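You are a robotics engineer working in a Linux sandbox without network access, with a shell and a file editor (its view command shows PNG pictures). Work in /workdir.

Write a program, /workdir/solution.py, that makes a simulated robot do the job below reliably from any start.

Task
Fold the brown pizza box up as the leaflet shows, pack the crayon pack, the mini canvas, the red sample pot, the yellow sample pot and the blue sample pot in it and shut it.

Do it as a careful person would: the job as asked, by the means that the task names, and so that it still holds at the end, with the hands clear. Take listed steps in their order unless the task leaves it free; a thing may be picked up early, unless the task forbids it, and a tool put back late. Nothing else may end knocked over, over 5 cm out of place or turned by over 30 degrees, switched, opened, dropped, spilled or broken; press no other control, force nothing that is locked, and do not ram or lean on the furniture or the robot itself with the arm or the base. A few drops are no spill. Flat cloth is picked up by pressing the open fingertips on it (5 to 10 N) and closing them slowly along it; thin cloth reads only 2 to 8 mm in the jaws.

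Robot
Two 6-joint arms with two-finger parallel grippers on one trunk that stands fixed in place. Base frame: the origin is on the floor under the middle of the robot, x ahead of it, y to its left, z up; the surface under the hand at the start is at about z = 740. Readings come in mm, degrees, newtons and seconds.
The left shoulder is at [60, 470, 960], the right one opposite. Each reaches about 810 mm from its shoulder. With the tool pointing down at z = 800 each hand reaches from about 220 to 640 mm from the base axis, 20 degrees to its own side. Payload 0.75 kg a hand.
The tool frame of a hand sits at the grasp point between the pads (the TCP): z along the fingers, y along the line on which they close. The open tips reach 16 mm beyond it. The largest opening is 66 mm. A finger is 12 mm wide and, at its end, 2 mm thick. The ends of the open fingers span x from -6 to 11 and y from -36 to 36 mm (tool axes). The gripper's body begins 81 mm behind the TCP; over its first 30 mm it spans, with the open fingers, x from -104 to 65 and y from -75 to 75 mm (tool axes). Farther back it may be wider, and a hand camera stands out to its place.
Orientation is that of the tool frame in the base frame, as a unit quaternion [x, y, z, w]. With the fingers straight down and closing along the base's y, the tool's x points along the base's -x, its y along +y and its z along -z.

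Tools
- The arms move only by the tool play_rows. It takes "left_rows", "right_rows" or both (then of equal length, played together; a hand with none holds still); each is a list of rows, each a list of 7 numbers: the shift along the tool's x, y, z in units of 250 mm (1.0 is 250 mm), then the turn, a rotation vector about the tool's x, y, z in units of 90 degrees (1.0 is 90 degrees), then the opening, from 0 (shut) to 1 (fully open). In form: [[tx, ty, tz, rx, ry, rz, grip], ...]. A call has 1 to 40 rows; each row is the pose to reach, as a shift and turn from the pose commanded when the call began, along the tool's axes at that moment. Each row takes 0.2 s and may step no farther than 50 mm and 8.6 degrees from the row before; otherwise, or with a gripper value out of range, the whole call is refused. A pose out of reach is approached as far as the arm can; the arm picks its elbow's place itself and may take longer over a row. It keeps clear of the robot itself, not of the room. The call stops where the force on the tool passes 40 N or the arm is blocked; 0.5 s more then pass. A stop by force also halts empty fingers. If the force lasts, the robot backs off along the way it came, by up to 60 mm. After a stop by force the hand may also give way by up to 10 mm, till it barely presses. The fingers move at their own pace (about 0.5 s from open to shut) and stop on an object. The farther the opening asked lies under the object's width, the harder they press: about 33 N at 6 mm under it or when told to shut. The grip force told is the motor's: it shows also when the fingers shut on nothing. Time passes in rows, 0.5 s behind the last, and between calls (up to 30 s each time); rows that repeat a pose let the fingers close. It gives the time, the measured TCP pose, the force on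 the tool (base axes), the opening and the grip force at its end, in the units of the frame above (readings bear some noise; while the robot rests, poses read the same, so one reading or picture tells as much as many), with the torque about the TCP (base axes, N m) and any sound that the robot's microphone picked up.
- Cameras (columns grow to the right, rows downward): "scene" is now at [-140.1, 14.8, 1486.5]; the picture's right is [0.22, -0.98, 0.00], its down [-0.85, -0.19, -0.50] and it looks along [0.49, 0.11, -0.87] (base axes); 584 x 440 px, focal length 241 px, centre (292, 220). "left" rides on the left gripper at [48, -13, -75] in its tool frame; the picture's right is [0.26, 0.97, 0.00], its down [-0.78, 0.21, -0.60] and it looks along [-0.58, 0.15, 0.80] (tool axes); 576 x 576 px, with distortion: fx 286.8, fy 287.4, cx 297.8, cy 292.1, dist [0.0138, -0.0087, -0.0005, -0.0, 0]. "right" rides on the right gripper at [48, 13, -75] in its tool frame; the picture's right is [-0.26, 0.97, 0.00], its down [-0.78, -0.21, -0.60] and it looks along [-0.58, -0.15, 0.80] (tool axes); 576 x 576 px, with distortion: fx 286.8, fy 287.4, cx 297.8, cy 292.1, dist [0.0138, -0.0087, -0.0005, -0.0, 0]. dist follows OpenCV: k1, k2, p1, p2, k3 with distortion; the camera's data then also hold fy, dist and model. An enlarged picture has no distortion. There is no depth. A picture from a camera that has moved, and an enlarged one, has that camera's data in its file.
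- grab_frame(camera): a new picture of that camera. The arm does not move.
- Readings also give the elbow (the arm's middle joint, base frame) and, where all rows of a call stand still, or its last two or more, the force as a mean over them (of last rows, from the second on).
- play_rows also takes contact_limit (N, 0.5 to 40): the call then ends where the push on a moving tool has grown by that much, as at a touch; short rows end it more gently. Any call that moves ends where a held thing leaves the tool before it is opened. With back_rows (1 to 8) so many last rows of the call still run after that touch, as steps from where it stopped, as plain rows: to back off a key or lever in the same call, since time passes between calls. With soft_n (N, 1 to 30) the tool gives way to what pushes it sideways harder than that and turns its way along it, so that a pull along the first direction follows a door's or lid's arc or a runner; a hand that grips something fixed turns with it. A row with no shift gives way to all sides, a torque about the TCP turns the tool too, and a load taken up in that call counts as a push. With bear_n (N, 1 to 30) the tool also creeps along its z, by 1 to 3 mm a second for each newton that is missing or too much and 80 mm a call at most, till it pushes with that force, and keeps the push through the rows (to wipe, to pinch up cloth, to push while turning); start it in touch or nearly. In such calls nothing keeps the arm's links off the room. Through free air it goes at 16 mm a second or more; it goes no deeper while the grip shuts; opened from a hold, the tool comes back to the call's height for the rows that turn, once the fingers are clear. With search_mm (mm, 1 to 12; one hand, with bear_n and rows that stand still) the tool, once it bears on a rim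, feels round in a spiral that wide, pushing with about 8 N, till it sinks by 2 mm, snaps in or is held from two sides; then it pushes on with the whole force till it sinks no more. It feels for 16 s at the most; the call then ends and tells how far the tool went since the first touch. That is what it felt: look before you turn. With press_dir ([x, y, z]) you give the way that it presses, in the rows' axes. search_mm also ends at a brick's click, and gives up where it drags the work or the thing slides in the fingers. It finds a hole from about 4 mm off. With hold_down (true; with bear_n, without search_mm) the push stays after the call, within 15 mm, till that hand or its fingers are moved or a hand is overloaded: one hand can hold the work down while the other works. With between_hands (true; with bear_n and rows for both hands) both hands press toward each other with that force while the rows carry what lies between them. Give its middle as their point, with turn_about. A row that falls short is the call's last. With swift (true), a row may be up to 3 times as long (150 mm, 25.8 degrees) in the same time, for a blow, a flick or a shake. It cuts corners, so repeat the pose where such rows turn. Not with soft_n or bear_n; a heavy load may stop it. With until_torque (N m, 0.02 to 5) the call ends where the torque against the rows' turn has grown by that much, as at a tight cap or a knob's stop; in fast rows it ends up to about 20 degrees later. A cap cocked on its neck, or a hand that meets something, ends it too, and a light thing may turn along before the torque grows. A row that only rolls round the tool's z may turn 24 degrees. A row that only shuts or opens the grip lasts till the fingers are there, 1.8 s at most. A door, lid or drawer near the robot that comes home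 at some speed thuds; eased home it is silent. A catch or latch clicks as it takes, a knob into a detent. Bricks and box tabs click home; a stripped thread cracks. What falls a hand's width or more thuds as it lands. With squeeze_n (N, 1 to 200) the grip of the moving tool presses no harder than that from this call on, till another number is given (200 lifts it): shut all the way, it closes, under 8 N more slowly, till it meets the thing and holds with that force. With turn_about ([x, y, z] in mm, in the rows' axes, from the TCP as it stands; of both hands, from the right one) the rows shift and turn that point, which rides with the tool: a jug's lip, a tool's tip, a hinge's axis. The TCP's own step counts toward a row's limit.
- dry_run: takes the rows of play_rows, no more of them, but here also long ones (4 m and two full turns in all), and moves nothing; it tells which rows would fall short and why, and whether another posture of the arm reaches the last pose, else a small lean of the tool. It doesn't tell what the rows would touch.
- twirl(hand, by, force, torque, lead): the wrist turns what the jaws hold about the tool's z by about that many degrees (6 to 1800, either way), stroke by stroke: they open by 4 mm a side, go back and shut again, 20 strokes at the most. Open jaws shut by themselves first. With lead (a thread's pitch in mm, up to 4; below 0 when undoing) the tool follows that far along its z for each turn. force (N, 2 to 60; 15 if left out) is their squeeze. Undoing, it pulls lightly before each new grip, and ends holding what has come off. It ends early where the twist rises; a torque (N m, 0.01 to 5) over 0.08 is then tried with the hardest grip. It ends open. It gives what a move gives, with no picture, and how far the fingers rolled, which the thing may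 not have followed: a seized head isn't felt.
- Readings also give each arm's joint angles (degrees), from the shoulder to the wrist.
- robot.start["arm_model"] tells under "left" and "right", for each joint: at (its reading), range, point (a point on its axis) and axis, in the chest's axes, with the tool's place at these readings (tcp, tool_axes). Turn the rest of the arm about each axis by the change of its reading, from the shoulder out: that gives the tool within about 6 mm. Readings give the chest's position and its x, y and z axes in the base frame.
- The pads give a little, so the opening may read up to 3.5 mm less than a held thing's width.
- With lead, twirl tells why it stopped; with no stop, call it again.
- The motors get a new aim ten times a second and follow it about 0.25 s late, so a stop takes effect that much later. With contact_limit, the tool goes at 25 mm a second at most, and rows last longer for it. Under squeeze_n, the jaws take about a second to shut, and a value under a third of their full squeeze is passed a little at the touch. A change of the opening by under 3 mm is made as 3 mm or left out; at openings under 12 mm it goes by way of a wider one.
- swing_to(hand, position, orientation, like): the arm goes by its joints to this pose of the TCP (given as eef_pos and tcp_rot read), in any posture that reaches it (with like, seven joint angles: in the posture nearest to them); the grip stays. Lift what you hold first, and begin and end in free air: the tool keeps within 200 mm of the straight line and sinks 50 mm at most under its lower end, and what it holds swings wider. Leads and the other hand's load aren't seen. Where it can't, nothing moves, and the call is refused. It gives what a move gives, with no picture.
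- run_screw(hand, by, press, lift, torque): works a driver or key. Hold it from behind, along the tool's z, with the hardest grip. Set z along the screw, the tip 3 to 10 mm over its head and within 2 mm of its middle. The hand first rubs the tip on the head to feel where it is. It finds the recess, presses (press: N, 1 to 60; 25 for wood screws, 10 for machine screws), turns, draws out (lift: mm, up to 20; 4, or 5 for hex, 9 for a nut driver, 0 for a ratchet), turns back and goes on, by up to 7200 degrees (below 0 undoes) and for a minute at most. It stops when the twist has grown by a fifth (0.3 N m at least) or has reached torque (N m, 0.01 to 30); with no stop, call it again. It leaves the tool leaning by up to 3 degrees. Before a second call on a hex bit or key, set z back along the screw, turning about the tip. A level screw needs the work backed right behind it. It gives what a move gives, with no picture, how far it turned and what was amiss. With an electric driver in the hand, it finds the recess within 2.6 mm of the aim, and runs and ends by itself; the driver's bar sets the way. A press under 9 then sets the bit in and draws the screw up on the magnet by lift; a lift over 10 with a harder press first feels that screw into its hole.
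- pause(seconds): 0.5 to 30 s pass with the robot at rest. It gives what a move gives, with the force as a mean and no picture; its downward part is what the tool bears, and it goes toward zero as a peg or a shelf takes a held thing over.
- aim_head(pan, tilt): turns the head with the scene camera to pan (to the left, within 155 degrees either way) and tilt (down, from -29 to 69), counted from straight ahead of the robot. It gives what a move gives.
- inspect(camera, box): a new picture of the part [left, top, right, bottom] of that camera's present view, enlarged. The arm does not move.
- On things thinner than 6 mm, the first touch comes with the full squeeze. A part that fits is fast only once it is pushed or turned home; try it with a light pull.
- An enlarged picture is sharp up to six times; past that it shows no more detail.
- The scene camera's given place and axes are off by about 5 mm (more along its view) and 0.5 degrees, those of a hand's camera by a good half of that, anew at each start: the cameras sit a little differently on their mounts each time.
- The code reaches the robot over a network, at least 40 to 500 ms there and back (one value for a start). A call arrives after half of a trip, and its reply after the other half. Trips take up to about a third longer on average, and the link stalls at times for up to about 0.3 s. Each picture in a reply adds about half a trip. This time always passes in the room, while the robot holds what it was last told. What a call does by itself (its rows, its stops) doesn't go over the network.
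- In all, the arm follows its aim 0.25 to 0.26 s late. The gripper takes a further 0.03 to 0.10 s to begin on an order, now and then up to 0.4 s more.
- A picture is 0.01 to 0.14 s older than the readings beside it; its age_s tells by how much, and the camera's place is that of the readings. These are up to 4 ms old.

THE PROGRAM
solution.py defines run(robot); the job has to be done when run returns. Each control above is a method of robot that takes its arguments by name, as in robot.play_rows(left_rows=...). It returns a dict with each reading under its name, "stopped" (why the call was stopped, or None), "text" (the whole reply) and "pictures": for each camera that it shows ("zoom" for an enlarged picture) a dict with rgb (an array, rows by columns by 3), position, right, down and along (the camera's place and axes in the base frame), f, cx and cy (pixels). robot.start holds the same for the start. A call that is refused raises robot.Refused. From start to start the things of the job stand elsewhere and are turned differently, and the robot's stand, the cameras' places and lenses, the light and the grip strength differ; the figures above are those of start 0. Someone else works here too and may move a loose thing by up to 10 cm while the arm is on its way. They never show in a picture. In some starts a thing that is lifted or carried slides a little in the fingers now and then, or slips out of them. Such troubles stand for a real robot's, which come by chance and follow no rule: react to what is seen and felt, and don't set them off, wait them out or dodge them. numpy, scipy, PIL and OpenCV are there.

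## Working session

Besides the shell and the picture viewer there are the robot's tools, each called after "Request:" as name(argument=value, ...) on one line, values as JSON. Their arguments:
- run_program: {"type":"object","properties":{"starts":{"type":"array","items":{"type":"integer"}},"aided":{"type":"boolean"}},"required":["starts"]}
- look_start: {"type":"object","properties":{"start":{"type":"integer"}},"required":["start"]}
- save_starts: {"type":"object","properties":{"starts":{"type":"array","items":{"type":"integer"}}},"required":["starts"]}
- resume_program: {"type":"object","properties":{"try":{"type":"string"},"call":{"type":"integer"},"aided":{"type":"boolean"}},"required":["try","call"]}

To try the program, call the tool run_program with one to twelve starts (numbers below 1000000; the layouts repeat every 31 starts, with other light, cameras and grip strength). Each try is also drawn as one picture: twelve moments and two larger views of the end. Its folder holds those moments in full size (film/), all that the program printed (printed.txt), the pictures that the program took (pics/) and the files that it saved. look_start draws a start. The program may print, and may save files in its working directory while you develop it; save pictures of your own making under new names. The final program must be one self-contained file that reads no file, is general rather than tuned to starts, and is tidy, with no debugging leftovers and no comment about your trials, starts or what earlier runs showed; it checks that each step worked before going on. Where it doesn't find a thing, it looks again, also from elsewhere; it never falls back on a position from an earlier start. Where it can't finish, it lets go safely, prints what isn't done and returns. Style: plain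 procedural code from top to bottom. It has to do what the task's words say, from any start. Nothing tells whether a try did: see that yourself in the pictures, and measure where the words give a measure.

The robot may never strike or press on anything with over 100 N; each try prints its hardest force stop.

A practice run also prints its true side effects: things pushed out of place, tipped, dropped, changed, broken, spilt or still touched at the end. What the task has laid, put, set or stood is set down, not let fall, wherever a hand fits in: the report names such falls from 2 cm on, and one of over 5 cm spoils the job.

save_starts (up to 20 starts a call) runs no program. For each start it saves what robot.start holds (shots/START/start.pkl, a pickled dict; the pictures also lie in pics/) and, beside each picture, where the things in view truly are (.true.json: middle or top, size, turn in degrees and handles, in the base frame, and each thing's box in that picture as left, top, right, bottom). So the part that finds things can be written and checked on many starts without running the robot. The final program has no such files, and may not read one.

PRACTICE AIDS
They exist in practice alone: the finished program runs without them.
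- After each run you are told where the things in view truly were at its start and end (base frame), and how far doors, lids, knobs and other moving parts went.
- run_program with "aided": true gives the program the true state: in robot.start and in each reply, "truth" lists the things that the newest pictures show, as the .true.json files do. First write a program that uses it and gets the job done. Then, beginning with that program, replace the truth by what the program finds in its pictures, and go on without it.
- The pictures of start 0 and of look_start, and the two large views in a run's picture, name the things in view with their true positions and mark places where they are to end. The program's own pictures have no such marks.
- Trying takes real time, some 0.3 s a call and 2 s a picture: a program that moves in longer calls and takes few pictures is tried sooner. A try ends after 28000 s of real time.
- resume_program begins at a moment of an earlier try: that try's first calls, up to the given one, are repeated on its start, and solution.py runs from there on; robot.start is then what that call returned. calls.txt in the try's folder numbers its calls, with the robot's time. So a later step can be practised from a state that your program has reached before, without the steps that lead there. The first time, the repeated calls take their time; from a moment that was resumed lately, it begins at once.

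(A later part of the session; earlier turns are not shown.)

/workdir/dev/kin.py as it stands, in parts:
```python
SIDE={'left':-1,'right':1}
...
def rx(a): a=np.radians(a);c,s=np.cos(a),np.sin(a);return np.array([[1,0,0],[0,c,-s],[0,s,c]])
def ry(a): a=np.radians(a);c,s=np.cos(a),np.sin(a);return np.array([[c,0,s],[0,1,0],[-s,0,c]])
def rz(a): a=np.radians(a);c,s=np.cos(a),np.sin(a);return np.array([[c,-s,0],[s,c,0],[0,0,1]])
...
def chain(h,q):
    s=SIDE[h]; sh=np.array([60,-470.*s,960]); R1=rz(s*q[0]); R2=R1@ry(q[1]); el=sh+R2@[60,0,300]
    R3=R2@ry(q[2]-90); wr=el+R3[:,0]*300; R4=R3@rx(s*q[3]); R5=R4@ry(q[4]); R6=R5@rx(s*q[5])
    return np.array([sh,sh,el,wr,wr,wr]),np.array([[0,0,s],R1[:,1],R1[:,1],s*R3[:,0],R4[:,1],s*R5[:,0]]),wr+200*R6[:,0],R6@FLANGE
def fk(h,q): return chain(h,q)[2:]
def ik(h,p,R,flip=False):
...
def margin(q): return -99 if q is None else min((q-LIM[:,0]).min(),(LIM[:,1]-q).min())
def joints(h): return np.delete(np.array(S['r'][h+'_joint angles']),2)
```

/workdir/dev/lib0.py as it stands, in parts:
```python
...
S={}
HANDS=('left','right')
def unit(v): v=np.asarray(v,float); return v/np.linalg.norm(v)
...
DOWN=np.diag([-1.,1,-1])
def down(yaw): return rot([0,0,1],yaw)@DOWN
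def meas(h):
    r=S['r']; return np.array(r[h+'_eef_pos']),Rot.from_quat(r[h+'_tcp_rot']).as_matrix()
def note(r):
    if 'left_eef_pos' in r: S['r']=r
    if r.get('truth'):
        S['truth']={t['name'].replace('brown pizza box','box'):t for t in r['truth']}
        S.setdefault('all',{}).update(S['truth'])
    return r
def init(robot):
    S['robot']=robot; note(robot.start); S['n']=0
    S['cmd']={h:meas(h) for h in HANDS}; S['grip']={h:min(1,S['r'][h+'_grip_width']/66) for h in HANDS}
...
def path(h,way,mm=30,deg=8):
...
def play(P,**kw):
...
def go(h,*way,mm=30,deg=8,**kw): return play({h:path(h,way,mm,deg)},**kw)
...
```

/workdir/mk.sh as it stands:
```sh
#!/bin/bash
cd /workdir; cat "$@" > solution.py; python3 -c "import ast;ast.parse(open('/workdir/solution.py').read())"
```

View /workdir/pics/a.png

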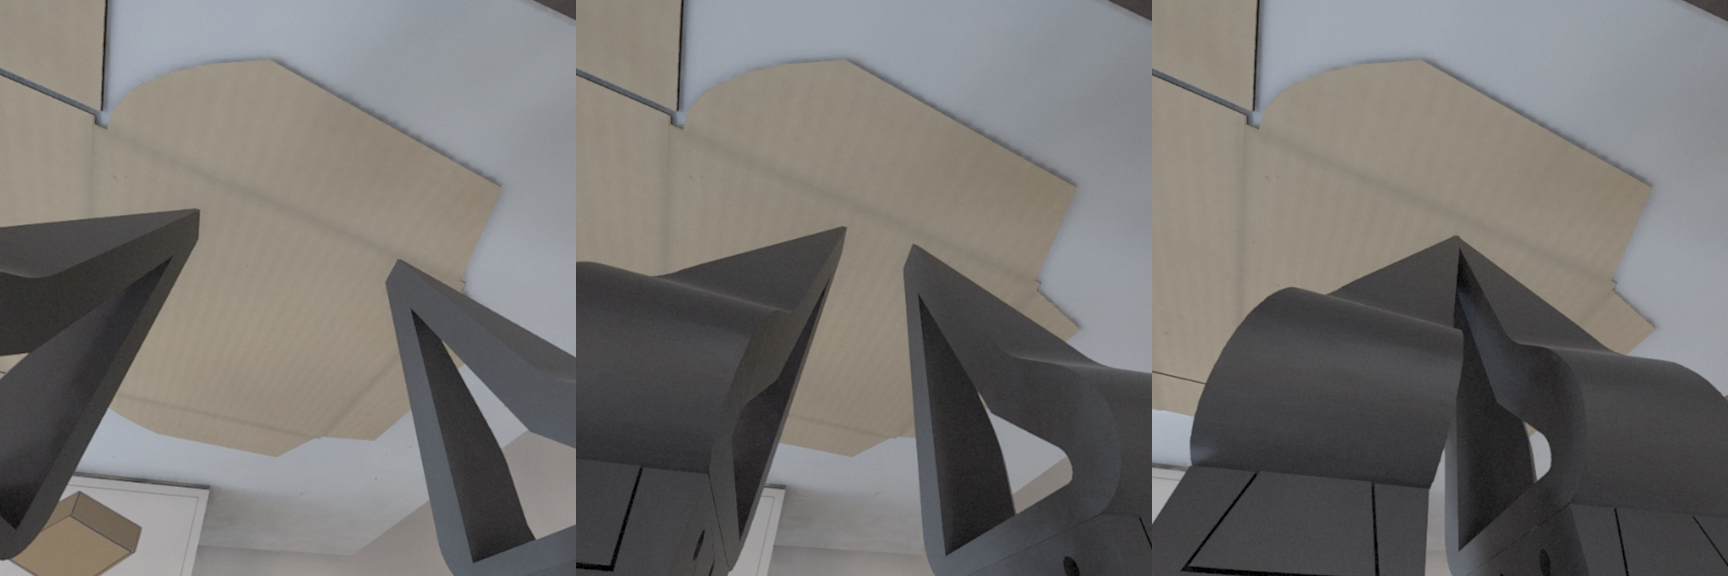

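```bash
cd /workdir; cat > dev/t5.py <<'E'
exec(open('dev/lib0.py').read())
d=pickle.load(open(f'runs/006_start1/fleft100.pkl','rb')); pic=d['pic']; S['r']=d['r']; p,R=meas('left')
c=R.T@(pic['position']-p); A=R.T@np.c_[pic['right'],pic['down'],pic['along']]; print(c,pic['f'],pic['cx'],pic['cy']); np.set_printoptions(precision=3); print(A); np.set_printoptions(precision=1)
ray=lambda u,v:A@[(u-pic['cx'])/pic['f'],(v-pic['cy'])/pic['fy'],1]
def tri(*obs):
    M=0;b=0
    for u,v,y in obs:
        r=unit(ray(u,v)); Q=np.eye(3)-np.outer(r,r); M=M+Q; b=b+Q@(c-[0,y,0])
    return np.linalg.solve(M,b)
def pl(u,v,y): r=ray(u,v); return c+r*(y-c[1])/r[1]
print('A+',tri((398,260,33),(338,244,11),(305,236,0)),'A+-',tri((398,260,33),(199,209,-33),(338,244,11),(270,227,-11)))
print('B',tri((386,284,33),(328,268,11),(199,239,-33)))
print('apex',tri((412,310,33),(342,293,11),(309,285,0),(172,255,-33)))
print('low',tri((472,561,33),(371,555,11),(307,551,0),(16,527,-33)))
for n,u,v in[('edge x-',440,550),('edge x-',413,420),('hole x+ ',576,515),('edge x+',530,440),('edge x+',460,345)]: print(n,pl(u,v,33))
print('outer x+',tri((576,382,33),(1090-576,361,11)))
print('left outer', tri((665-576,275,-11),(1330-1152,293,0)))
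E
python3 dev/t5.py
```

```text
[ 47.9 -12.4 -74.7] 286.8 297.8 292.1
[[ 0.255 -0.776 -0.576]
 [ 0.967  0.204  0.153]
 [-0.001 -0.596  0.803]]
A+ [ 9.1  0.4 10.4] A+- [ 9.7 -0.1  9.4]
B [-0.6  0.3 10. ]
apex [  6.    0.2 -12.4]
low [ -3.5  -0.  -63.8]
edge x- [-15.9  33.  -59.8]
edge x- [-10.9  33.  -36.1]
hole x+  [ 14.1  33.  -62.3]
edge x+ [ 14.4  33.  -53.1]
edge x+ [ 12.6  33.  -32. ]
outer x+ [  1.6  50.4 -23. ]
left outer [ 21.8 -22.  -44.1]
```

```bash
cd /workdir; cat >> dev/lib0.py <<'E'
import builtins
_LOG=open('log.txt','a') if __name__!='__main__' else None
def print(*a,**k):
    builtins.print(*a,**k,file=_LOG,flush=True)
def swing(h,p,R,like=None):
    q=ik(h,p,R) if like is None else like
    r=note(S['robot'].swing_to(hand=h,position=[float(x) for x in p],orientation=[float(x) for x in Rot.from_matrix(R).as_quat()],like=[float(x) for x in np.insert(q,2,0)]))
    S['cmd'][h]=(np.array(p,float),R)
    if r['stopped']: print('STOP',r['stopped']); S['cmd'][h]=meas(h)
    return r
E
cat > dev/e3.py <<'E'
def run(robot):
    init(robot); rng=np.random.default_rng(1); L=[]
    def log(h,tag):
        L.append(dict(h=h,tag=tag,qc=ik(h,*S['cmd'][h]),q=joints(h),cmd=S['cmd'][h],m=meas(h),F=S['r'][h+'_ft_force'],M=S['r'][h+'_moment'],t=S['r']['time_s'])); pickle.dump(L,open('L.pkl','wb'))
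    park={'left':([300,480,1050],down(0)),'right':([300,-400,1050],down(0))}
    for h in HANDS: swing(h,*park[h]); log(h,'swing'); print(S['r']['text'])
    for h in HANDS:
        for p0 in ([330,-100*SIDE[h],830],[380,0,800]):
            head=np.degrees(np.arctan2(p0[1]+470*SIDE[h],p0[0]-60)); R=rz(head)@ry(-20)@DOWN
            go(h,(p0,R,0)); log(h,'go'); q0=ik(h,p0,R)
            for j in range(6):
                for d in(4,-4,0,.5,1,1.5,2,3):
                    q=q0.copy(); q[j]+=d*(.8 if j==1 else 1); go(h,fk(h,q),mm=15); log(h,f'j{j} {d}')
                go(h,(p0,R))
            note(robot.pause(seconds=3)); log(h,'pause')
        p0=np.array([350,0,790.]); go(h,(p0,down(0)))
        for z in list(range(775,725,-3))+list(range(731,790,4)):
            go(h,([350,0,z],None)); log(h,f'z{z}')
        go(h,([350,0,850],None),park[h])
E
./mk.sh dev/lib0.py dev/kin.py dev/e3.py
```

```text
(no output)
```

Request:
run_program(starts=[1], aided=true)

```text
start 1: the program ran to its end; ended at 284 s after 294 calls; force stops 0; side effects: none; picture: runs/007_start1/film.png
truly, at the start (base frame, mm): brown pizza box middle [380.0, 59.0, 741.0], turned -8.0 degrees; crayon pack middle [418.0, -220.0, 748.0], turned -6.0 degrees; brown pizza box inside top [380.0, 60.0, 742.0], turned -8.0 degrees; mini canvas middle [317.0, -277.0, 748.0], turned -21.0 degrees; red sample pot middle [566.0, -125.0, 749.0], turned -114.0 degrees; yellow sample pot middle [537.0, -236.0, 749.0], turned -144.0 degrees; blue sample pot middle [608.0, -263.0, 749.0], turned -45.0 degrees; brown pizza box front wall middle [362.0, -61.0, 741.0], turned to -0.0 degrees (shut 90.0, open 0.0); brown pizza box left side middle [264.0, 76.0, 741.0], turned to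 -0.0 degrees (shut 90.0, open 0.0); brown pizza box wall top middle [358.0, -89.0, 741.0], turned to -0.0 degrees (shut 90.0, open 0.0); brown pizza box left front ear middle [246.0, -44.0, 741.0], turned to -0.0 degrees (shut 90.0, open 0.0); brown pizza box right side middle [495.0, 42.0, 741.0], turned to 0.0 degrees (shut 90.0, open 0.0); brown pizza box inner wall middle [354.0, -116.0, 741.0], turned to -0.0 degrees (shut 90.0, open 0.0); brown pizza box back wall middle [397.0, 178.0, 741.0], turned to -0.0 degrees (shut 90.0, open 0.0); brown pizza box right front ear middle [477.0, -78.0, 741.0], turned to -0.0 degrees (shut 90.0, open 0.0); brown pizza box left back ear middle [282.0, 195.0, 741.0], turned to 0.0 degrees (shut 90.0, open 0.0)
truly, at the end (base frame, mm): brown pizza box middle [379.0, 58.0, 741.0], turned -9.0 degrees; crayon pack middle [418.0, -220.0, 748.0], turned -6.0 degrees; brown pizza box inside top [379.0, 59.0, 742.0], turned -9.0 degrees; mini canvas middle [317.0, -277.0, 748.0], turned -21.0 degrees; red sample pot middle [566.0, -125.0, 749.0], turned -114.0 degrees; yellow sample pot middle [537.0, -236.0, 749.0], turned -144.0 degrees; blue sample pot middle [608.0, -263.0, 749.0], turned -45.0 degrees; brown pizza box lid flap middle [433.0, 404.0, 741.0], turned to 0.0 degrees (shut 90.0, open 0.0); brown pizza box left lid wing middle [309.0, 313.0, 741.0], turned to 0.0 degrees (shut 90.0, open 0.0); brown pizza box lid middle [415.0, 293.0, 741.0], turned to 0.0 degrees (shut 90.0, open 0.0); brown pizza box inner wall middle [351.0, -117.0, 741.0], turned to -0.0 degrees (shut 90.0, open 0.0); brown pizza box left back ear middle [282.0, 195.0, 741.0], turned to 0.0 degrees (shut 90.0, open 0.0); brown pizza box right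 lid wing middle [523.0, 280.0, 741.0], turned to 0.0 degrees (shut 90.0, open 0.0); brown pizza box wall top middle [355.0, -89.0, 741.0], turned to -0.0 degrees (shut 90.0, open 0.0); brown pizza box back wall middle [397.0, 177.0, 741.0], turned to -0.0 degrees (shut 90.0, open 0.0)
truly, parts that move: brown pizza box front wall turns from 90 (shut) to 0 (open) degrees: -0 at the start, -0 to -0 on the way, 0 at the end; brown pizza box left side turns from 90 (shut) to 0 (open) degrees: -0 at the start, -0 to 0.3 on the way, 0.3 at the end; brown pizza box wall top turns from 90 (shut) to 0 (open) degrees: -0 at the start, -0 to -0 on the way, -0 at the end; brown pizza box left front ear turns from 90 (shut) to 0 (open) degrees: -0 at the start, -0 to -0 on the way, 0 at the end; brown pizza box right side turns from 90 (shut) to 0 (open) degrees: 0 at the start, 0 to 0.1 on the way, 0.1 at the end; brown pizza box inner wall turns from 90 (shut) to 0 (open) degrees: -0 at the start, -0 to -0 on the way, -0 at the end; brown pizza box back wall turns from 90 (shut) to 0 (open) degrees: -0 at the start, -0 to -0 on the way, -0 at the end; brown pizza box right front ear turns from 90 (shut) to 0 (open) degrees: -0 at the start, -0 to -0 on the way, 0 at the end
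```

```bash
cd /workdir; cat > dev/t6.py <<'E'
exec(open('dev/lib0.py').read().split('import builtins')[0]); exec(open('dev/kin.py').read())
L=pickle.load(open('runs/007_start1/L.pkl','rb'))
for l in L:
    h=l['h']; o,a,p,R=chain(h,l['q']); tau=(np.cross(a,p-o)@l['F'])/1000+a@l['M']
    l['tau']=tau; l['e']=l['qc']-l['q']
for h in HANDS:
  M=[l for l in L if l['h']==h]
  print(h,[(l['tag'],l['e'].round(1).tolist()) for l in M if l['tag'] in('swing','go','pause')])
  for j in range(6):
    K=[l for l in M if l['tag'].startswith(f'j{j}')]
    print(j,'err',np.array([l['e'][j] for l in K]),'tau',np.array([l['tau'][j] for l in K[:8]]).round(1))
  for l in M:
    if l['tag'][0]=='z' and h=='right' : print(l['tag'],l['m'][0],np.array(l['F']),l['e'],l['tau'])
E
python3 dev/t6.py; sed -n 17,22p runs/007_start1/log.txt
```

```text
left [('swing', [-0.3, -1.2, 0.2, 0.1, -0.3, -0.1]), ('go', [0.4, 0.0, -1.3, -0.1, 0.0, -0.0]), ('pause', [-0.0, -1.6, -0.3, 0.1, 0.0, -0.2]), ('go', [0.2, -0.1, -1.6, 0.0, 0.6, 0.2]), ('pause', [-0.0, -1.7, -0.2, -0.2, -0.1, 0.1])]
0 err [ 0.3 -0.   0.1  0.2 -0.1 -0.   0.1  0.1  0.3 -0.1 -0.   0.1  0.2  0.2  0.2  0.2] tau [-0.1  0.4 -0.3  0.2 -0.   0.3  0.  -0.1]
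1 err [-0.3 -2.5 -0.3 -0.2 -0.2 -0.2 -0.3 -0.2 -0.6 -2.8 -0.2 -0.4 -0.5 -0.6 -0.5 -0.2] tau [-0.7  0.8 -0.6 -0.9 -0.4 -1.1 -0.7 -0.6]
2 err [ 0.3 -0.2  0.1  0.1  0.1  0.1  0.1 -0.1  0.6 -0.9  0.1 -0.  -0.3 -0.1  0.3 -0.1] tau [-1.4  1.1 -0.8 -1.  -1.  -0.9 -1.6 -1.4]
3 err [ 0.3 -0.7  0.3  0.6 -0.3  0.3  0.8  0.4  0.6 -0.7  0.5  0.2  0.4  0.1  0.6  0.2] tau [-0.1 -0.1 -0.   0.  -0.  -0.  -0.1 -0.1]
4 err [ 0.4 -1.   0.1 -0.2 -0.2  0.   0.2  0.3  0.1 -0.7  0.3  0.3  0.4  0.3  0.3  0.1] tau [-0.2  0.6 -0.2  0.2 -0.1 -0.3 -0.5 -0.4]
5 err [ 0.7 -0.1 -0.3 -0.6 -0.1  0.4  0.3  0.2 -0.1 -0.7 -0.1 -0.3 -0.4 -0.6 -0.1  0.4] tau [ 0.  -0.  -0.  -0.  -0.1 -0.   0.   0. ]
right [('swing', [0.1, -1.7, 0.4, 0.0, -0.4, 0.3]), ('go', [-0.0, 0.1, -1.7, 0.5, 0.2, -0.8]), ('pause', [-0.0, -1.5, -0.3, 0.1, -0.1, -0.3]), ('go', [0.2, -0.1, -1.5, 0.2, 0.5, 0.0]), ('pause', [-0.1, -1.9, -0.3, 0.2, 0.2, -0.5])]
0 err [ 0.3 -0.4  0.1  0.1 -0.   0.1  0.2  0.2  0.3 -0.2  0.2  0.2  0.2  0.1  0.2  0.2] tau [-0.2  0.2 -0.4  0.1 -0.3 -0.3  0.3 -0.2]
1 err [-0.3 -2.3  0.1 -0.2 -0.2 -0.4 -0.2 -0.2 -0.5 -3.  -0.5 -0.6 -0.5 -0.5 -0.6 -0.3] tau [-0.4  0.4 -0.5 -1.  -0.5 -0.2 -0.   0.1]
2 err [ 0.3 -0.9  0.2  0.3  0.3  0.1 -0.2  0.2  0.6 -0.7  0.2  0.2  0.1  0.5  0.1  0.7] tau [-1.8  1.  -1.5 -1.4 -1.5 -2.1 -1.2 -1.6]
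3 err [ 0.5 -0.4  0.4  0.2 -0.1  0.3  0.2 -0.   0.5 -0.1  0.4  0.2  0.4  0.5  0.6  0.2] tau [-0.   0.1 -0.   0.1 -0.  -0.  -0.1 -0. ]
4 err [ 0.  -1.   0.1 -0.1  0.1  0.   0.3  0.2  0.6 -0.4  0.2 -0.   0.3  0.4  0.2  0.1] tau [ 0.4  0.4  0.1  0.3  0.1  0.1 -0.7 -0.2]
5 err [ 0.7 -0.2  0.5  0.5  1.   0.6  1.   0.3  0.2 -0.3  0.2  0.3  0.3  0.   0.5  0.1] tau [ 0.  -0.1 -0.  -0.  -0.  -0.1 -0.  -0. ]
z775 [347.1  -4.3 770.6] [-2.8 -4.2  1.1] [-0.1 -0.5 -0.1  0.2 -0.8  0.2] [ 0.1  0.5  1.4 -0.   1.1 -0. ]
z772 [347.6  -3.7 767.3] [-1.9 -1.8  0.8] [-0.1 -0.6 -0.1  0.2 -0.7  0.2] [ 0.4  0.2  0.7  0.1  0.7 -0.1]
z769 [347.8  -3.2 765.7] [-0.7 -1.9  1.3] [-0.1 -0.4 -0.   0.2 -0.6  0.2] [-0.2 -0.2  0.4 -0.1  0.5 -0. ]
z766 [347.2  -4.5 759.9] [-3.4 -5.2  1.7] [-0.1 -0.7 -0.   0.2 -0.7  0.2] [ 0.1  0.4  1.7 -0.   1.4 -0. ]
z763 [347.5  -3.9 758.6] [-1.4 -2.9  1.7] [-0.1 -0.6  0.   0.2 -0.7  0.2] [-0.2 -0.1  0.7 -0.1  0.8 -0. ]
z760 [347.8  -3.3 757.8] [-0.6 -1.7  5.8] [-0.1 -0.4  0.   0.2 -0.8  0.2] [-0.2 -2.7 -0.8 -0.1  0.5 -0. ]
z757 [348.   -3.  757.7] [-3.3 -6.4  8.1] [-0.1 -0.   0.1  0.2 -1.   0.2] [-0.3 -2.8  0.4 -0.1  1.7 -0. ]
z754 [348.8  -2.  757.6] [-1.6 -4.1 12.9] [-0.1  0.3  0.1  0.2 -1.   0.2] [-0.3 -5.9 -1.8 -0.2  1.2 -0.1]
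z751 [349.6  -1.2 757.5] [-3.7 -6.3 13.2] [-0.1  0.6  0.1  0.2 -1.   0.2] [-0.1 -5.5 -0.9 -0.   1.8 -0. ]
z748 [349.9  -0.4 757.4] [-3.3 -5.2 17.1] [-0.1  0.9  0.   0.2 -1.1  0.2] [ 0.1 -7.9 -2.3  0.   1.5 -0.1]
z745 [350.   -0.2 757.4] [-4.9 -8.5 18.1] [-0.1  1.2  0.   0.2 -1.3  0.2] [-0.1 -7.7 -1.4  0.   2.3 -0.1]
z742 [350.3   0.4 757.6] [ -7.8 -12.9  20.7] [-0.1  1.5  0.1  0.2 -1.5  0.2] [-0.  -8.  -0.4  0.   3.4 -0.1]
z739 [351.3   2.2 757.5] [ -7.9 -13.3  23.4] [-0.1  1.6  0.5  0.2 -1.7  0.2] [-0.1 -9.5 -1.  -0.   3.4 -0.1]
z736 [352.3   3.3 757.4] [ -7.7 -10.8  24. ] [-0.1  2.   0.5  0.2 -1.6  0.2] [  0.6 -10.3  -2.    0.2   2.9  -0.1]
z733 [352.8   4.2 757.5] [ -7.1 -12.2  25.3] [-0.1  2.3  0.4  0.2 -1.6  0.2] [ -0.1 -10.9  -2.1  -0.    3.1  -0.1]
z730 [353.5   5.2 757.3] [ -6.7 -12.4  27.4] [-0.1  2.5  0.3  0.2 -1.6  0.2] [ -0.4 -12.   -2.6  -0.1   3.1  -0.1]
z727 [354.2   6.3 757.3] [ -6.7 -13.9  30.6] [-0.1  2.9  0.3  0.2 -1.4  0.2] [ -0.8 -13.6  -3.1  -0.2   3.3  -0.1]
z731 [354.4   6.6 757.3] [ -6.7 -11.4  29.2] [-0.1  2.4  0.5  0.2 -1.   0.2] [ -0.1 -13.5  -3.7   0.    2.6  -0.1]
z735 [354.4   6.7 757.3] [-5.3 -9.3 25.7] [-0.1  2.   0.5  0.2 -0.6  0.2] [ -0.1 -12.2  -3.7  -0.    2.   -0.1]
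z739 [354.3   6.7 757.3] [-2.2 -5.8 21.9] [-0.1  1.5  0.6  0.2 -0.3  0.2] [ -0.6 -11.1  -4.2  -0.1   1.   -0. ]
z743 [354.2   6.7 757.4] [-1.6 -1.9 17.1] [-0.1  1.1  0.7  0.2  0.   0.2] [ 0.2 -9.2 -4.1  0.1  0.3 -0. ]
z747 [354.1   6.7 757.4] [-0.5  1.1 12.2] [-0.1  0.6  0.7  0.2  0.3  0.2] [ 0.6 -7.2 -3.8  0.2 -0.4 -0. ]
z751 [353.5   5.8 757.5] [ 2.7  3.9 11.1] [-0.1  0.2  0.8  0.2  0.5  0.1] [-0.1 -7.4 -4.9 -0.1 -1.2 -0. ]
z755 [352.6   4.1 757.5] [2.5 5.4 9.6] [-0.1 -0.2  0.8  0.2  0.3  0.1] [ 0.4 -6.7 -4.8  0.1 -1.4  0. ]
z759 [351.9   3.2 757.5] [6.4 7.6 7.3] [-0.1 -0.7  0.8  0.2  0.4  0.1] [-0.8 -6.2 -5.4 -0.3 -2.1 -0. ]
z763 [350.7   1.3 757.5] [5.8 9.2 5.8] [-0.1 -1.   0.7  0.2  0.4  0. ] [-0.  -5.6 -5.3 -0.  -2.4 -0. ]
z767 [349.6  -0.7 757.6] [5.6 9.3 4.7] [-0.1 -1.2  0.3  0.2  0.6  0. ] [ 0.  -5.  -5.   0.  -2.3  0. ]
z771 [348.5  -2.6 757.5] [5.4 9.5 4.1] [-0.1 -1.5  0.1  0.2  0.5  0. ] [ 0.2 -4.6 -4.8  0.1 -2.3  0. ]
z775 [347.1  -4.8 757.7] [2.8 3.5 0. ] [-0.1 -1.9  0.   0.2  0.3  0. ] [-0.3 -1.  -1.6 -0.1 -1.   0. ]
z779 [346.3  -6.4 757.8] [ 1.6  3.9 -0.8] [-0.1 -2.3 -0.   0.1  0.2  0. ] [ 0.4 -0.6 -1.3  0.1 -1.  -0. ]
z783 [345.   -8.  757.8] [ 4.   5.6 -2.2] [-0.1 -2.6 -0.1  0.1  0.   0. ] [-0.2 -0.3 -1.8 -0.1 -1.5 -0. ]
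z787 [344.   -9.8 758.1] [ 1.3  1.5 -2.3] [-0.1 -3.  -0.2  0.1 -0.1  0. ] [-0.2  0.7 -0.2 -0.1 -0.5  0. ]
right_elbow: [121.0, -456.0, 1259.0]
chest position: [-0.0, 0.1, 959.9]
chest axes: [[1.0, 0.0001, 0.0], [-0.0001, 1.0, 0.0], [0.0, 0.0, 1.0]]
head pan, tilt: [-12.6, 42.9]
time_s: 3.6
left_eef_pos: [300.9, 479.8, 1045.7]
```

```bash
cd /workdir; cat > dev/e3.py <<'E'
def run(robot):
    init(robot); rng=np.random.default_rng(1); L=[]
    def log(h,tag):
        L.append(dict(h=h,tag=tag,qc=ik(h,*S['cmd'][h]),q=joints(h),cmd=S['cmd'][h],m=meas(h),F=S['r'][h+'_ft_force'],M=S['r'][h+'_moment'],t=S['r']['time_s'])); pickle.dump(L,open('L.pkl','wb'))
    park={'left':([300,480,1050],down(0)),'right':([300,-400,1050],down(0))}
    for h in HANDS: swing(h,*park[h])
    for h in HANDS:
        p0=np.array([350,-50*SIDE[h],830.]); head=np.degrees(np.arctan2(p0[1]+470*SIDE[h],p0[0]-60)); R=rz(head)@ry(-20)@DOWN
        go(h,(p0,R,0))
        for dz,mm in((-30,15),(30,15),(-30,2),(30,2)):
            go(h,(p0+[0,0,dz],R),mm=mm); log(h,f'c{dz} {mm}')
            for s in(.5,.5,1,2,4,8,16): note(robot.pause(seconds=s)); log(h,'p')
        for i in range(90):
            while 1:
                p=np.array([rng.uniform(270,480),-SIDE[h]*rng.uniform(-100,400),rng.uniform(795,880)])
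                head=np.degrees(np.arctan2(p[1]+470*SIDE[h],p[0]-60)); R=rz(head)@ry(-rng.uniform(-10,40))@rx(rng.uniform(-25,25))@rz(rng.uniform(-70,70))@DOWN
                q=ik(h,p,R)
                if i%6:
                    q=ik(h,*S['cmd'][h])+rng.choice([-1,1],6)*rng.uniform(2,5,6)*[.5,1,1,1.5,1.5,1.5]; p,R=fk(h,q)
                if margin(q)>3 and abs(q[3])<60 and abs(q[5])<110 and q[4]>20 and p[2]>795 and 260<p[0]<490: break
            if i%6: q0=ik(h,*S['cmd'][h]); n=rng.choice([3,10]); play({h:[fk(h,q0+(q-q0)*(k+1)/n)+(0,) for k in range(n)]}); log(h,f'r{n}')
            else: swing(h,p,R); log(h,'s')
        swing(h,*park[h])
E
./mk.sh dev/lib0.py dev/kin.py dev/e3.py
```

```text
(no output)
```

Request:
run_program(starts=[16], aided=true)

```text
start 16: the program ran to its end; ended at 730 s after 250 calls; force stops 0; side effects: none; picture: runs/008_start16/film.png
truly, at the start (base frame, mm): brown pizza box middle [284.0, 23.0, 741.0], turned -3.0 degrees; crayon pack middle [385.0, -260.0, 748.0], turned 129.0 degrees; brown pizza box inside top [284.0, 24.0, 742.0], turned -3.0 degrees; mini canvas middle [271.0, -312.0, 748.0], turned 114.0 degrees; red sample pot middle [657.0, -239.0, 749.0], turned 88.0 degrees; yellow sample pot middle [476.0, -219.0, 749.0], turned -150.0 degrees; blue sample pot middle [556.0, -282.0, 749.0], turned 95.0 degrees; brown pizza box front wall middle [278.0, -98.0, 741.0], turned to -0.0 degrees (shut 90.0, open 0.0); brown pizza box right side middle [401.0, 17.0, 741.0], turned to 0.0 degrees (shut 90.0, open 0.0); brown pizza box wall top middle [277.0, -126.0, 741.0], turned to -0.0 degrees (shut 90.0, open 0.0); brown pizza box left side middle [167.0, 28.0, 741.0], turned to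 0.0 degrees (shut 90.0, open 0.0); brown pizza box right front ear middle [395.0, -104.0, 741.0], turned to -0.0 degrees (shut 90.0, open 0.0); brown pizza box inner wall middle [275.0, -154.0, 741.0], turned to -0.0 degrees (shut 90.0, open 0.0); brown pizza box back wall middle [290.0, 143.0, 741.0], turned to -0.0 degrees (shut 90.0, open 0.0); brown pizza box right back ear middle [406.0, 137.0, 741.0], turned to 0.0 degrees (shut 90.0, open 0.0); brown pizza box left back ear middle [173.0, 148.0, 741.0], turned to 0.0 degrees (shut 90.0, open 0.0)
truly, at the end (base frame, mm): brown pizza box middle [284.0, 23.0, 741.0], turned -3.0 degrees; crayon pack middle [385.0, -260.0, 748.0], turned 129.0 degrees; brown pizza box inside top [284.0, 24.0, 742.0], turned -3.0 degrees; mini canvas middle [271.0, -312.0, 748.0], turned 114.0 degrees; red sample pot middle [657.0, -239.0, 749.0], turned 88.0 degrees; yellow sample pot middle [476.0, -219.0, 749.0], turned -150.0 degrees; blue sample pot middle [556.0, -282.0, 749.0], turned 95.0 degrees; brown pizza box lid flap middle [301.0, 373.0, 741.0], turned to 0.0 degrees (shut 90.0, open 0.0); brown pizza box lid middle [295.0, 260.0, 741.0], turned to 0.0 degrees (shut 90.0, open 0.0); brown pizza box left lid wing middle [187.0, 269.0, 741.0], turned to 0.0 degrees (shut 90.0, open 0.0); brown pizza box inner wall middle [275.0, -154.0, 741.0], turned to -0.0 degrees (shut 90.0, open 0.0); brown pizza box right lid wing middle [404.0, 259.0, 741.0], turned to 0.0 degrees (shut 90.0, open 0.0); brown pizza box wall top middle [277.0, -126.0, 741.0], turned to -0.0 degrees (shut 90.0, open 0.0); brown pizza box front wall middle [278.0, -98.0, 741.0], turned to -0.0 degrees (shut 90.0, open 0.0); brown pizza box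 right front ear middle [395.0, -104.0, 741.0], turned to -0.0 degrees (shut 90.0, open 0.0)
truly, parts that move: brown pizza box front wall turns from 90 (shut) to 0 (open) degrees: -0 at the start, -0 to -0 on the way, -0 at the end; brown pizza box right side turns from 90 (shut) to 0 (open) degrees: 0 at the start, 0 to 0 on the way, 0 at the end; brown pizza box wall top turns from 90 (shut) to 0 (open) degrees: -0 at the start, -0 to -0 on the way, -0 at the end; brown pizza box left side turns from 90 (shut) to 0 (open) degrees: 0 at the start, 0 to 0 on the way, 0 at the end; brown pizza box right front ear turns from 90 (shut) to 0 (open) degrees: -0 at the start, -0 to -0 on the way, -0 at the end; brown pizza box inner wall turns from 90 (shut) to 0 (open) degrees: -0 at the start, -0 to -0 on the way, -0 at the end; brown pizza box back wall turns from 90 (shut) to 0 (open) degrees: -0 at the start, -0 to -0 on the way, -0 at the end; brown pizza box right back ear turns from 90 (shut) to 0 (open) degrees: 0 at the start, 0 to 0 on the way, 0 at the end
```

```bash
cd /workdir; cat > dev/t6.py <<'E'
exec(open('dev/lib0.py').read().split('import builtins')[0]); exec(open('dev/kin.py').read())
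L=pickle.load(open('runs/008_start16/L.pkl','rb'))
np.set_printoptions(precision=2)
for h in HANDS:
  M=[l for l in L if l['h']==h]
  for i,l in enumerate(M):
    if l['tag'][0]=='c': print(h,l['tag'],'z',np.array([m['m'][0][2]-m['cmd'][0][2] for m in M[i:i+8]]).round(1),'e2',np.array([(m['qc']-m['q'])[1] for m in M[i:i+8]]).round(1),'e3',np.array([(m['qc']-m['q'])[2] for m in M[i:i+8]]).round(1))
  X=[(l['qc']-l['q'],np.sign(l['qc']-k['qc']),l['q'],l['tag']) for k,l in zip(M[:-1],M[1:]) if l['tag'][0]=='r']
  for j in range(6):
    out=[]
    for sg in(1,-1):
      A=[];y=[]
      for e,s,q,t in X:
        if s[j]!=sg: continue
        o,a,p,R=chain(h,q); com=p-R[:,2]*120; arm=np.cross(com-o[j],[0,0,-1.])@a[j]/300
        A.append([1,arm,t=='r3']); y.append(e[j])
      A=np.array(A,float);y=np.array(y); x=np.linalg.lstsq(A,y,rcond=None)[0]; out.append(f'{sg:+d}: mean {y.mean():.2f} sd {y.std():.2f} fit {x} res {(A@x-y).std():.2f} arm {A[:,1].mean():.2f}')
    print(j,*out)
E
python3 dev/t6.py
```

```text
left c-30 15 z [-1.8 -3.3 -3.7 -3.9 -4.6 -5.5 -6.8 -8.2] e2 [-0.3 -0.4 -0.4 -0.5 -0.5 -0.6 -0.7 -0.8] e3 [ 0.1  0.1 -0.  -0.  -0.  -0.1 -0.1 -0.2]
left c30 15 z [-25.3 -24.5 -24.1 -23.4 -22.2 -20.3 -18.2 -15.7] e2 [-2.4 -2.4 -2.3 -2.3 -2.2 -2.1 -1.9 -1.6] e3 [-0.8 -0.8 -0.7 -0.7 -0.6 -0.5 -0.4 -0.4]
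left c-30 2 z [-2.  -2.7 -3.1 -3.8 -4.  -5.1 -6.1 -7.4] e2 [-0.2 -0.3 -0.3 -0.3 -0.4 -0.5 -0.6 -0.7] e3 [-0.  -0.  -0.1 -0.1 -0.2 -0.2 -0.3 -0.3]
left c30 2 z [-26.4 -25.7 -25.3 -24.5 -23.3 -21.7 -19.9 -16.7] e2 [-2.6 -2.6 -2.5 -2.5 -2.4 -2.3 -2.1 -1.7] e3 [-0.7 -0.7 -0.6 -0.6 -0.5 -0.5 -0.4 -0.3]
0 +1: mean 0.20 sd 0.08 fit [ 0.21  0.   -0.01] res 0.08 arm 0.00 -1: mean -0.17 sd 0.09 fit [-0.16  0.   -0.02] res 0.09 arm 0.00
1 +1: mean -0.35 sd 0.18 fit [ 0.39 -0.51  0.12] res 0.13 arm 1.56 -1: mean -2.66 sd 0.32 fit [-0.81 -1.21  0.05] res 0.15 arm 1.55
2 +1: mean 0.15 sd 0.21 fit [ 0.67 -0.54 -0.14] res 0.19 arm 0.86 -1: mean -0.57 sd 0.19 fit [-0.77  0.26 -0.06] res 0.19 arm 0.88
3 +1: mean 0.20 sd 0.30 fit [ 0.03 -2.93  0.31] res 0.20 arm -0.01 -1: mean -0.21 sd 0.28 fit [-0.17 -3.06 -0.07] res 0.21 arm 0.00
4 +1: mean 0.26 sd 0.21 fit [ 0.2  -1.65  0.11] res 0.18 arm -0.00 -1: mean -0.34 sd 0.18 fit [-0.29 -0.51 -0.06] res 0.18 arm 0.03
5 +1: mean 0.27 sd 0.22 fit [ 0.28  0.   -0.02] res 0.22 arm -0.00 -1: mean -0.16 sd 0.29 fit [-0.12  0.   -0.08] res 0.29 arm -0.00
right c-30 15 z [-2.5 -2.9 -3.3 -4.1 -4.7 -5.5 -6.7 -8.6] e2 [-0.5 -0.5 -0.5 -0.6 -0.6 -0.7 -0.8 -0.9] e3 [0.4 0.3 0.3 0.3 0.2 0.1 0.1 0.1]
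right c30 15 z [-26.5 -25.4 -24.7 -23.8 -22.8 -21.  -18.9 -16.1] e2 [-2.7 -2.6 -2.6 -2.5 -2.5 -2.3 -2.1 -1.8] e3 [-0.6 -0.5 -0.4 -0.3 -0.2 -0.1  0.   0. ]
right c-30 2 z [-1.9 -2.8 -3.2 -3.7 -4.4 -4.9 -6.5 -7.8] e2 [-0.3 -0.4 -0.4 -0.5 -0.5 -0.6 -0.7 -0.8] e3 [ 0.3  0.2  0.2  0.1  0.1 -0.  -0.1 -0.1]
right c30 2 z [-26.4 -25.2 -24.6 -23.6 -22.6 -20.8 -18.7 -16. ] e2 [-2.6 -2.5 -2.5 -2.4 -2.3 -2.2 -2.  -1.7] e3 [-0.8 -0.6 -0.6 -0.5 -0.4 -0.3 -0.2 -0.2]
0 +1: mean 0.17 sd 0.09 fit [0.17 0.   0.  ] res 0.09 arm 0.00 -1: mean -0.18 sd 0.09 fit [-0.16  0.   -0.02] res 0.09 arm 0.00
1 +1: mean -0.37 sd 0.25 fit [ 0.73 -0.71  0.06] res 0.16 arm 1.58 -1: mean -2.75 sd 0.38 fit [-0.66 -1.28  0.01] res 0.13 arm 1.63
2 +1: mean 0.36 sd 0.21 fit [0.04 0.31 0.09] res 0.20 arm 0.89 -1: mean -0.67 sd 0.36 fit [-1.26  0.64 -0.02] res 0.35 arm 0.93
3 +1: mean 0.22 sd 0.22 fit [ 0.14 -2.11  0.09] res 0.16 arm -0.01 -1: mean -0.23 sd 0.21 fit [-0.17 -2.02 -0.06] res 0.15 arm 0.02
4 +1: mean 0.17 sd 0.22 fit [ 0.16 -0.77  0.02] res 0.21 arm 0.00 -1: mean -0.37 sd 0.25 fit [-0.21 -1.98 -0.16] res 0.20 arm 0.03
5 +1: mean 0.23 sd 0.25 fit [0.2  0.   0.07] res 0.25 arm -0.00 -1: mean -0.17 sd 0.21 fit [-0.18  0.    0.02] res 0.21 arm -0.00
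```

```bash
cd /workdir; cat > dev/a_base.py <<'E'
import time
import cv2
import numpy as np
from scipy.spatial.transform import Rotation

HANDS = ('left', 'right')
SIDE = {'left': -1, 'right': 1}
TABLE = 740.0
UP = np.array([0., 0., 1.])
DOWN = np.diag([-1., 1., -1.])
S = {}


class GiveUp(Exception):
    """A step cannot be done."""


# ---------------------------------------------------------------- geometry

def vec(*a):
    return np.array(a, float)


def unit(v):
    v = np.asarray(v, float)
    return v / np.linalg.norm(v)


def turn(rotvec):
    """Rotation matrix of a rotation vector given in degrees."""
    return cv2.Rodrigues(np.radians(np.asarray(rotvec, float)))[0]


def turn_of(R):
    return np.degrees(Rotation.from_matrix(R).as_rotvec())


def rx(a):
    c, s = np.cos(np.radians(a)), np.sin(np.radians(a))
    return np.array([[1, 0, 0], [0, c, -s], [0, s, c]])


def ry(a):
    c, s = np.cos(np.radians(a)), np.sin(np.radians(a))
    return np.array([[c, 0, s], [0, 1, 0], [-s, 0, c]])


def rz(a):
    c, s = np.cos(np.radians(a)), np.sin(np.radians(a))
    return np.array([[c, -s, 0], [s, c, 0], [0, 0, 1]])


def heading(v):
    return np.degrees(np.arctan2(v[1], v[0]))


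def wrap(a):
    return (a + 180) % 360 - 180


def frame(z, y):
    """Tool axes with the fingers along z, closing as nearly as possible along y."""
    z = unit(z)
    x = unit(np.cross(y, z))
    return np.c_[x, np.cross(z, x), z]


# ---------------------------------------------------------------- arm model

LIMITS = np.array([[-175, 175], [-104, 70], [2, 178], [-175, 175], [-105, 126], [-175, 175]], float)
FLANGE = np.array([[0, 0, 1], [0, 1, 0], [-1, 0, 0.]])
UPPER_ARM, FOREARM, HAND = vec(60, 0, 300), 300., 200.


def shoulder(hand):
    return vec(60, -470 * SIDE[hand], 960)


def chain(hand, q):
    """A point and the axis of each joint, and the TCP's place and axes."""
    s, sh = SIDE[hand], shoulder(hand)
    R1 = rz(s * q[0])
    R2 = R1 @ ry(q[1])
    R3 = R2 @ ry(q[2] - 90)
    R4 = R3 @ rx(s * q[3])
    R5 = R4 @ ry(q[4])
    R6 = R5 @ rx(s * q[5])
    elbow = sh + R2 @ UPPER_ARM
    wrist = elbow + R3[:, 0] * FOREARM
    axes = np.array([s * UP, R1[:, 1], R1[:, 1], s * R3[:, 0], R4[:, 1], s * R5[:, 0]])
    return np.array([sh, sh, elbow, wrist, wrist, wrist]), axes, wrist + HAND * R6[:, 0], R6 @ FLANGE


def forward(hand, q):
    return chain(hand, q)[2:]


def inverse(hand, p, R, flip=False):
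    """Joint angles (elbow up) for a TCP pose, or None beyond the arm's length."""
    s = SIDE[hand]
    d = p - HAND * R[:, 2] - shoulder(hand)
    r, a = np.hypot(d[0], d[1]), np.linalg.norm(UPPER_ARM)
    far = np.hypot(r, d[2])
    c = (a * a + far * far - FOREARM ** 2) / (2 * a * far)
    if abs(c) > 1:
        return None
    rise = np.arctan2(d[2], r) + np.arccos(c)
    q1 = np.degrees(np.arctan2(UPPER_ARM[2], UPPER_ARM[0]) - rise)
    pitch = -np.degrees(np.arctan2(d[2] - a * np.sin(rise), r - a * np.cos(rise)))
    M = (rz(heading(d)) @ ry(pitch)).T @ R @ FLANGE.T
    f = -1 if flip else 1
    return vec(s * heading(d), q1, pitch - q1 + 90,
               s * np.degrees(np.arctan2(f * M[1, 0], -f * M[2, 0])),
               f * np.degrees(np.arccos(np.clip(M[0, 0], -1, 1))),
               s * np.degrees(np.arctan2(f * M[0, 1], f * M[0, 2])))


def joint_room(q):
    return -99. if q is None else min((q - LIMITS[:, 0]).min(), (LIMITS[:, 1] - q).min())


def friction_band(hand, q):
    """Middle and half width of the lead that the command needs over each joint to move it."""
    points, axes, p, R = chain(hand, q)
    lever = -np.cross(p - 120 * R[:, 2] - points, UP)
    lever = (lever * axes).sum(1) / 300
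    middle = vec(0, -0.13 - 0.90 * lever[1], -0.2 * lever[2], -2.4 * lever[3], -0.07 - 1.2 * lever[4], 0)
    return middle, vec(0.18, 0.62 + 0.34 * abs(lever[1]), 0.42, 0.2, 0.27, 0.2)
E
cat > dev/b_move.py <<'E'


# ---------------------------------------------------------------- motion

def call(name, **args):
    reply = getattr(S['robot'], name)(**args)
    if 'left_eef_pos' in reply:
        S['now'] = reply
    hook(name, reply)
    return reply


def read_pose(hand):
    now = S['now']
    return np.array(now[hand + '_eef_pos'], float), Rotation.from_quat(now[hand + '_tcp_rot']).as_matrix()


def read_joints(hand):
    return np.delete(np.array(S['now'][hand + '_joint angles'], float), 2)


def joints(hand):
    """The joint angles as they are believed truly to be."""
    return read_joints(hand) + S['offset'][hand]


def pose(hand):
    return forward(hand, joints(hand))


def aim(hand):
    return forward(hand, S['aim'][hand])


def opening(hand):
    return S['now'][hand + '_grip_width']


def start_motion(robot):
    S.update(robot=robot, now=robot.start, offset={h: np.zeros(6) for h in HANDS})
    S.update(aim={h: joints(h) for h in HANDS}, lean={h: np.zeros(6) for h in HANDS},
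             command={h: read_pose(h) for h in HANDS}, grip={h: min(66., opening(h)) for h in HANDS})


def command_for(hand, q, lean):
    middle, half = friction_band(hand, q)
    return forward(hand, q - S['offset'][hand] + middle + half * lean)


def trace(hand, way, step=15., q=None, grip=None):
    """Joint angles and openings along straight lines through the (place, axes, opening) points of a way."""
    q = S['aim'][hand] if q is None else q
    grip = S['grip'][hand] if grip is None else grip
    p0, R0 = forward(hand, q)
    steps = []
    for point in way:
        p, R, g = (tuple(point) + (None, None))[:3]
        p, R, g = p0 if p is None else p, R0 if R is None else R, grip if g is None else g
        swing = turn_of(R0.T @ R)
        n = max(1, int(np.ceil(max(np.linalg.norm(p - p0) / step, np.linalg.norm(swing) / min(5.5, step / 2.5)) - 1e-6)))
        for t in np.arange(1, n + 1) / n:
            new = inverse(hand, p0 + t * (p - p0), R0 @ turn(t * swing), q[4] < 0)
            if joint_room(new) < 0 or abs(new - q).max() > 40:
                raise GiveUp('the %s arm cannot follow its way' % hand)
            q = new
            steps.append((q, grip + t * (g - grip)))
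        p0, R0, grip = p, R, g
    return steps


def play(tracks, rest=True, **options):
    """Play joint tracks, leading each joint by its friction. Returns why it was stopped, if it was."""
    length = max(len(t) for t in tracks.values())
    poses = {}
    for hand, track in tracks.items():
        q, lean = S['aim'][hand], S['lean'][hand]
        track = track + [track[-1]] * (length - len(track) + (2 if rest else 0))
        poses[hand] = []
        for i, (new, grip) in enumerate(track):
            lean = np.clip(lean + (new - q) / 0.12, -1, 1) * (i < length + 1)
            q = new
            poses[hand].append(command_for(hand, q, lean) + (grip, q, lean))
    for first in range(0, len(poses[hand]), 40):
        args = {}
        for hand in tracks:
            p0, R0 = S['command'][hand]
            args[hand + '_rows'] = [np.r_[R0.T @ (p - p0) / 250, turn_of(R0.T @ R) / 90, np.clip(g / 66, 0, 1)].tolist()
                                    for p, R, g, _, _ in poses[hand][first:first + 40]]
        reply = call('play_rows', **args, **options)
        for hand in tracks:
            p, R, S['grip'][hand], S['aim'][hand], S['lean'][hand] = poses[hand][first:first + 40][-1]
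            S['command'][hand] = p, R
            if reply['stopped']:
                S['command'][hand], S['aim'][hand], S['lean'][hand] = read_pose(hand), joints(hand), np.zeros(6)
        if reply['stopped']:
            return reply['stopped']
    return None


def move(hand, *way, step=15., **options):
    return play({hand: trace(hand, way, step)}, **options)


def jump(hand, p, R):
    """A free move by the joints, which also fixes the commanded pose anew."""
    q = inverse(hand, p, R)
    place, axes = command_for(hand, q, np.zeros(6))
    call('swing_to', hand=hand, position=place.tolist(), orientation=Rotation.from_matrix(axes).as_quat().tolist(),
         like=np.insert(q - S['offset'][hand], 2, 0).tolist())
    S['command'][hand], S['aim'][hand], S['lean'][hand] = (place, axes), q, np.zeros(6)
E
cat > dev/dbg.py <<'E'


import pickle, builtins
np.set_printoptions(precision=1, suppress=True, linewidth=200)
_LOG = []
def log(*a):
    if not _LOG: _LOG.append(open('log.txt', 'a'))
    builtins.print(*a, file=_LOG[0], flush=True)
def hook(name, r):
    S['calls'] = S.get('calls', 0) + 1
    if r.get('truth'):
        S['truth'] = {t['name'].replace('brown pizza box', 'box'): t for t in r['truth']}
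        S.setdefault('all', {}).update(S['truth'])
    if r.get('stopped'): log('  STOP', r['stopped'][:150])
    for l in r.get('text', '').split('\n'):
        if any(w in l for w in ('sound', 'heard', 'out of reach', 'click', 'thud', 'kept')): log('  >>', l[:200])
def st(h, tag=''):
    p, R = pose(h); a, A = aim(h); r = S['now']
    log(f"#{S['calls']}", tag, h[0], 'p', p, 'err', p - a, 'dR', turn_of(R @ A.T), 'F', np.array(r[h + '_ft_force']), 'g', r[h + '_grip_width'], r[h + '_grasp_force'])
def ang(tag=''):
    T = S['truth']; b = T.get('box')
    log(f"#{S['calls']}", tag, 'box', b and (b['centre'], b['yaw'], b['tilt']), {k[4:]: t['now'] for k, t in T.items() if 'now' in t and abs(t['now']) > 0.5})
def keep(pic, name):
    pickle.dump(dict(pic=pic, r={k: v for k, v in S['now'].items() if k != 'pictures'}, truth=S.get('truth')), open(name + '.pkl', 'wb'))
    return pic
def grab(c, name=None):
    p = call('grab_frame', camera=c)['pictures'][c]
    return keep(p, name) if name else p
def zoom(P, size, name=None):
    if 'scene' not in S: S['scene'] = grab('scene')
    sc = S['scene']; d = P - sc['position']; z = d @ sc['along']; u, v = sc['cx'] + sc['f'] * (d @ sc['right']) / z, sc['cy'] + sc['f'] * (d @ sc['down']) / z
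    w = size * sc['f'] / np.linalg.norm(d) / 2
    p = call('inspect', camera='scene', box=[int(u - w), int(v - w * .75), int(u + w), int(v + w * .75)])['pictures']['zoom']
    return keep(p, name) if name else p
def B(u, v, z=0):
    b = S['box']; return rz(b[2]) @ vec(u, v, z) + [b[0], b[1], TABLE]
def Bd(u, v, z=0): return rz(S['box'][2]) @ vec(u, v, z)
def tbox():
    b = S['all']['box']; S['box'] = vec(b['centre'][0], b['centre'][1], b['yaw'])
E
cat > dev/e4.py <<'E'
def run(robot):
    start_motion(robot); hook('',robot.start)
    S['offset']['left']=vec(-0.14,0.34,-0.2,-0.14,0.39,0.62); S['offset']['right']=vec(1.95,-0.72,1.1,-3.09,-2.82,-1.2)
    S['box']=vec(379.55,59.01,-8.44)
    jump('right',vec(300,-400,1000),DOWN); h='left'
    R=frame(-UP,Bd(1,0))
    jump(h,B(-114,0,120),R); st(h)
    def at(u,z,tilt,g):
        # inner fingertip at (u,z); outer raised by tilt
        A=turn(Bd(0,1)*tilt)@R
        return B(u,0,z)-A@vec(3,g/2,16),A,g
    move(h,at(-82,20,-1.4,66)); st(h); grab(h); 
    move(h,at(-82,-10,-1.4,66),step=5); st(h,'press'); grab(h); zoom(B(-100,0,20),250); ang()
    for g in(60,56):
        move(h,at(-82,-10,-1.4,g),at(-82,-10,-1.4,g),step=5,squeeze_n=6); st(h,'close'); ang()
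    grab(h)
    for t,g in((3,54),(8,52),(14,50),(20,46),(25,40),(25,30),(15,20),(5,12),(0,12)):
        move(h,at(-82,-10,t,g),step=5); st(h,f'tilt {t} {g}'); ang()
        if t in(8,20,15): grab(h)
    zoom(B(-100,0,20),250)
    move(h,(B(-91,0,20),R,66),(B(-91,0,120),R,66)); ang('free')
    for s in(1,4,20): call('pause',seconds=s); ang('wait')
    grab(h); zoom(B(-100,0,20),350)
E
./mk.sh dev/a_base.py dev/b_move.py dev/dbg.py dev/e4.py
cat > sheet.py <<'E'
import sys,glob,os
from PIL import Image,ImageDraw
import numpy as np
d=sys.argv[1] if os.path.isdir(sys.argv[1]) else sorted(glob.glob('runs/*'))[-1]
args=sys.argv[2:]; cols=int(os.environ.get('C',4)); w=int(os.environ.get('W',400))
fs=sorted(f for f in glob.glob(d+'/pics/*.png') if not os.path.basename(f).startswith('000'))
if os.environ.get('K'): fs=[f for f in fs if any(k in os.path.basename(f) for k in os.environ['K'].split(','))]
if args: fs=[fs[int(a)] for a in args] if ':' not in args[0] else eval('fs['+args[0]+']')
ims=[Image.open(f).convert('RGB') for f in fs]; hh=max(int(i.height*w/i.width) for i in ims)
W=Image.new('RGB',(w*min(cols,len(ims)),hh*((len(ims)+cols-1)//cols)))
for k,(i,f) in enumerate(zip(ims,fs)):
    i=Image.fromarray((255*(np.array(i)/255.)**.75).astype(np.uint8)).resize((w,int(i.height*w/i.width)),Image.LANCZOS); ImageDraw.Draw(i).text((3,3),os.path.basename(f)[:-4],fill=(255,255,0)); W.paste(i,(w*(k%cols),hh*(k//cols)))
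W.save('pics/a.png'); print(d,len(ims))
E
```

```text
(no output)
```

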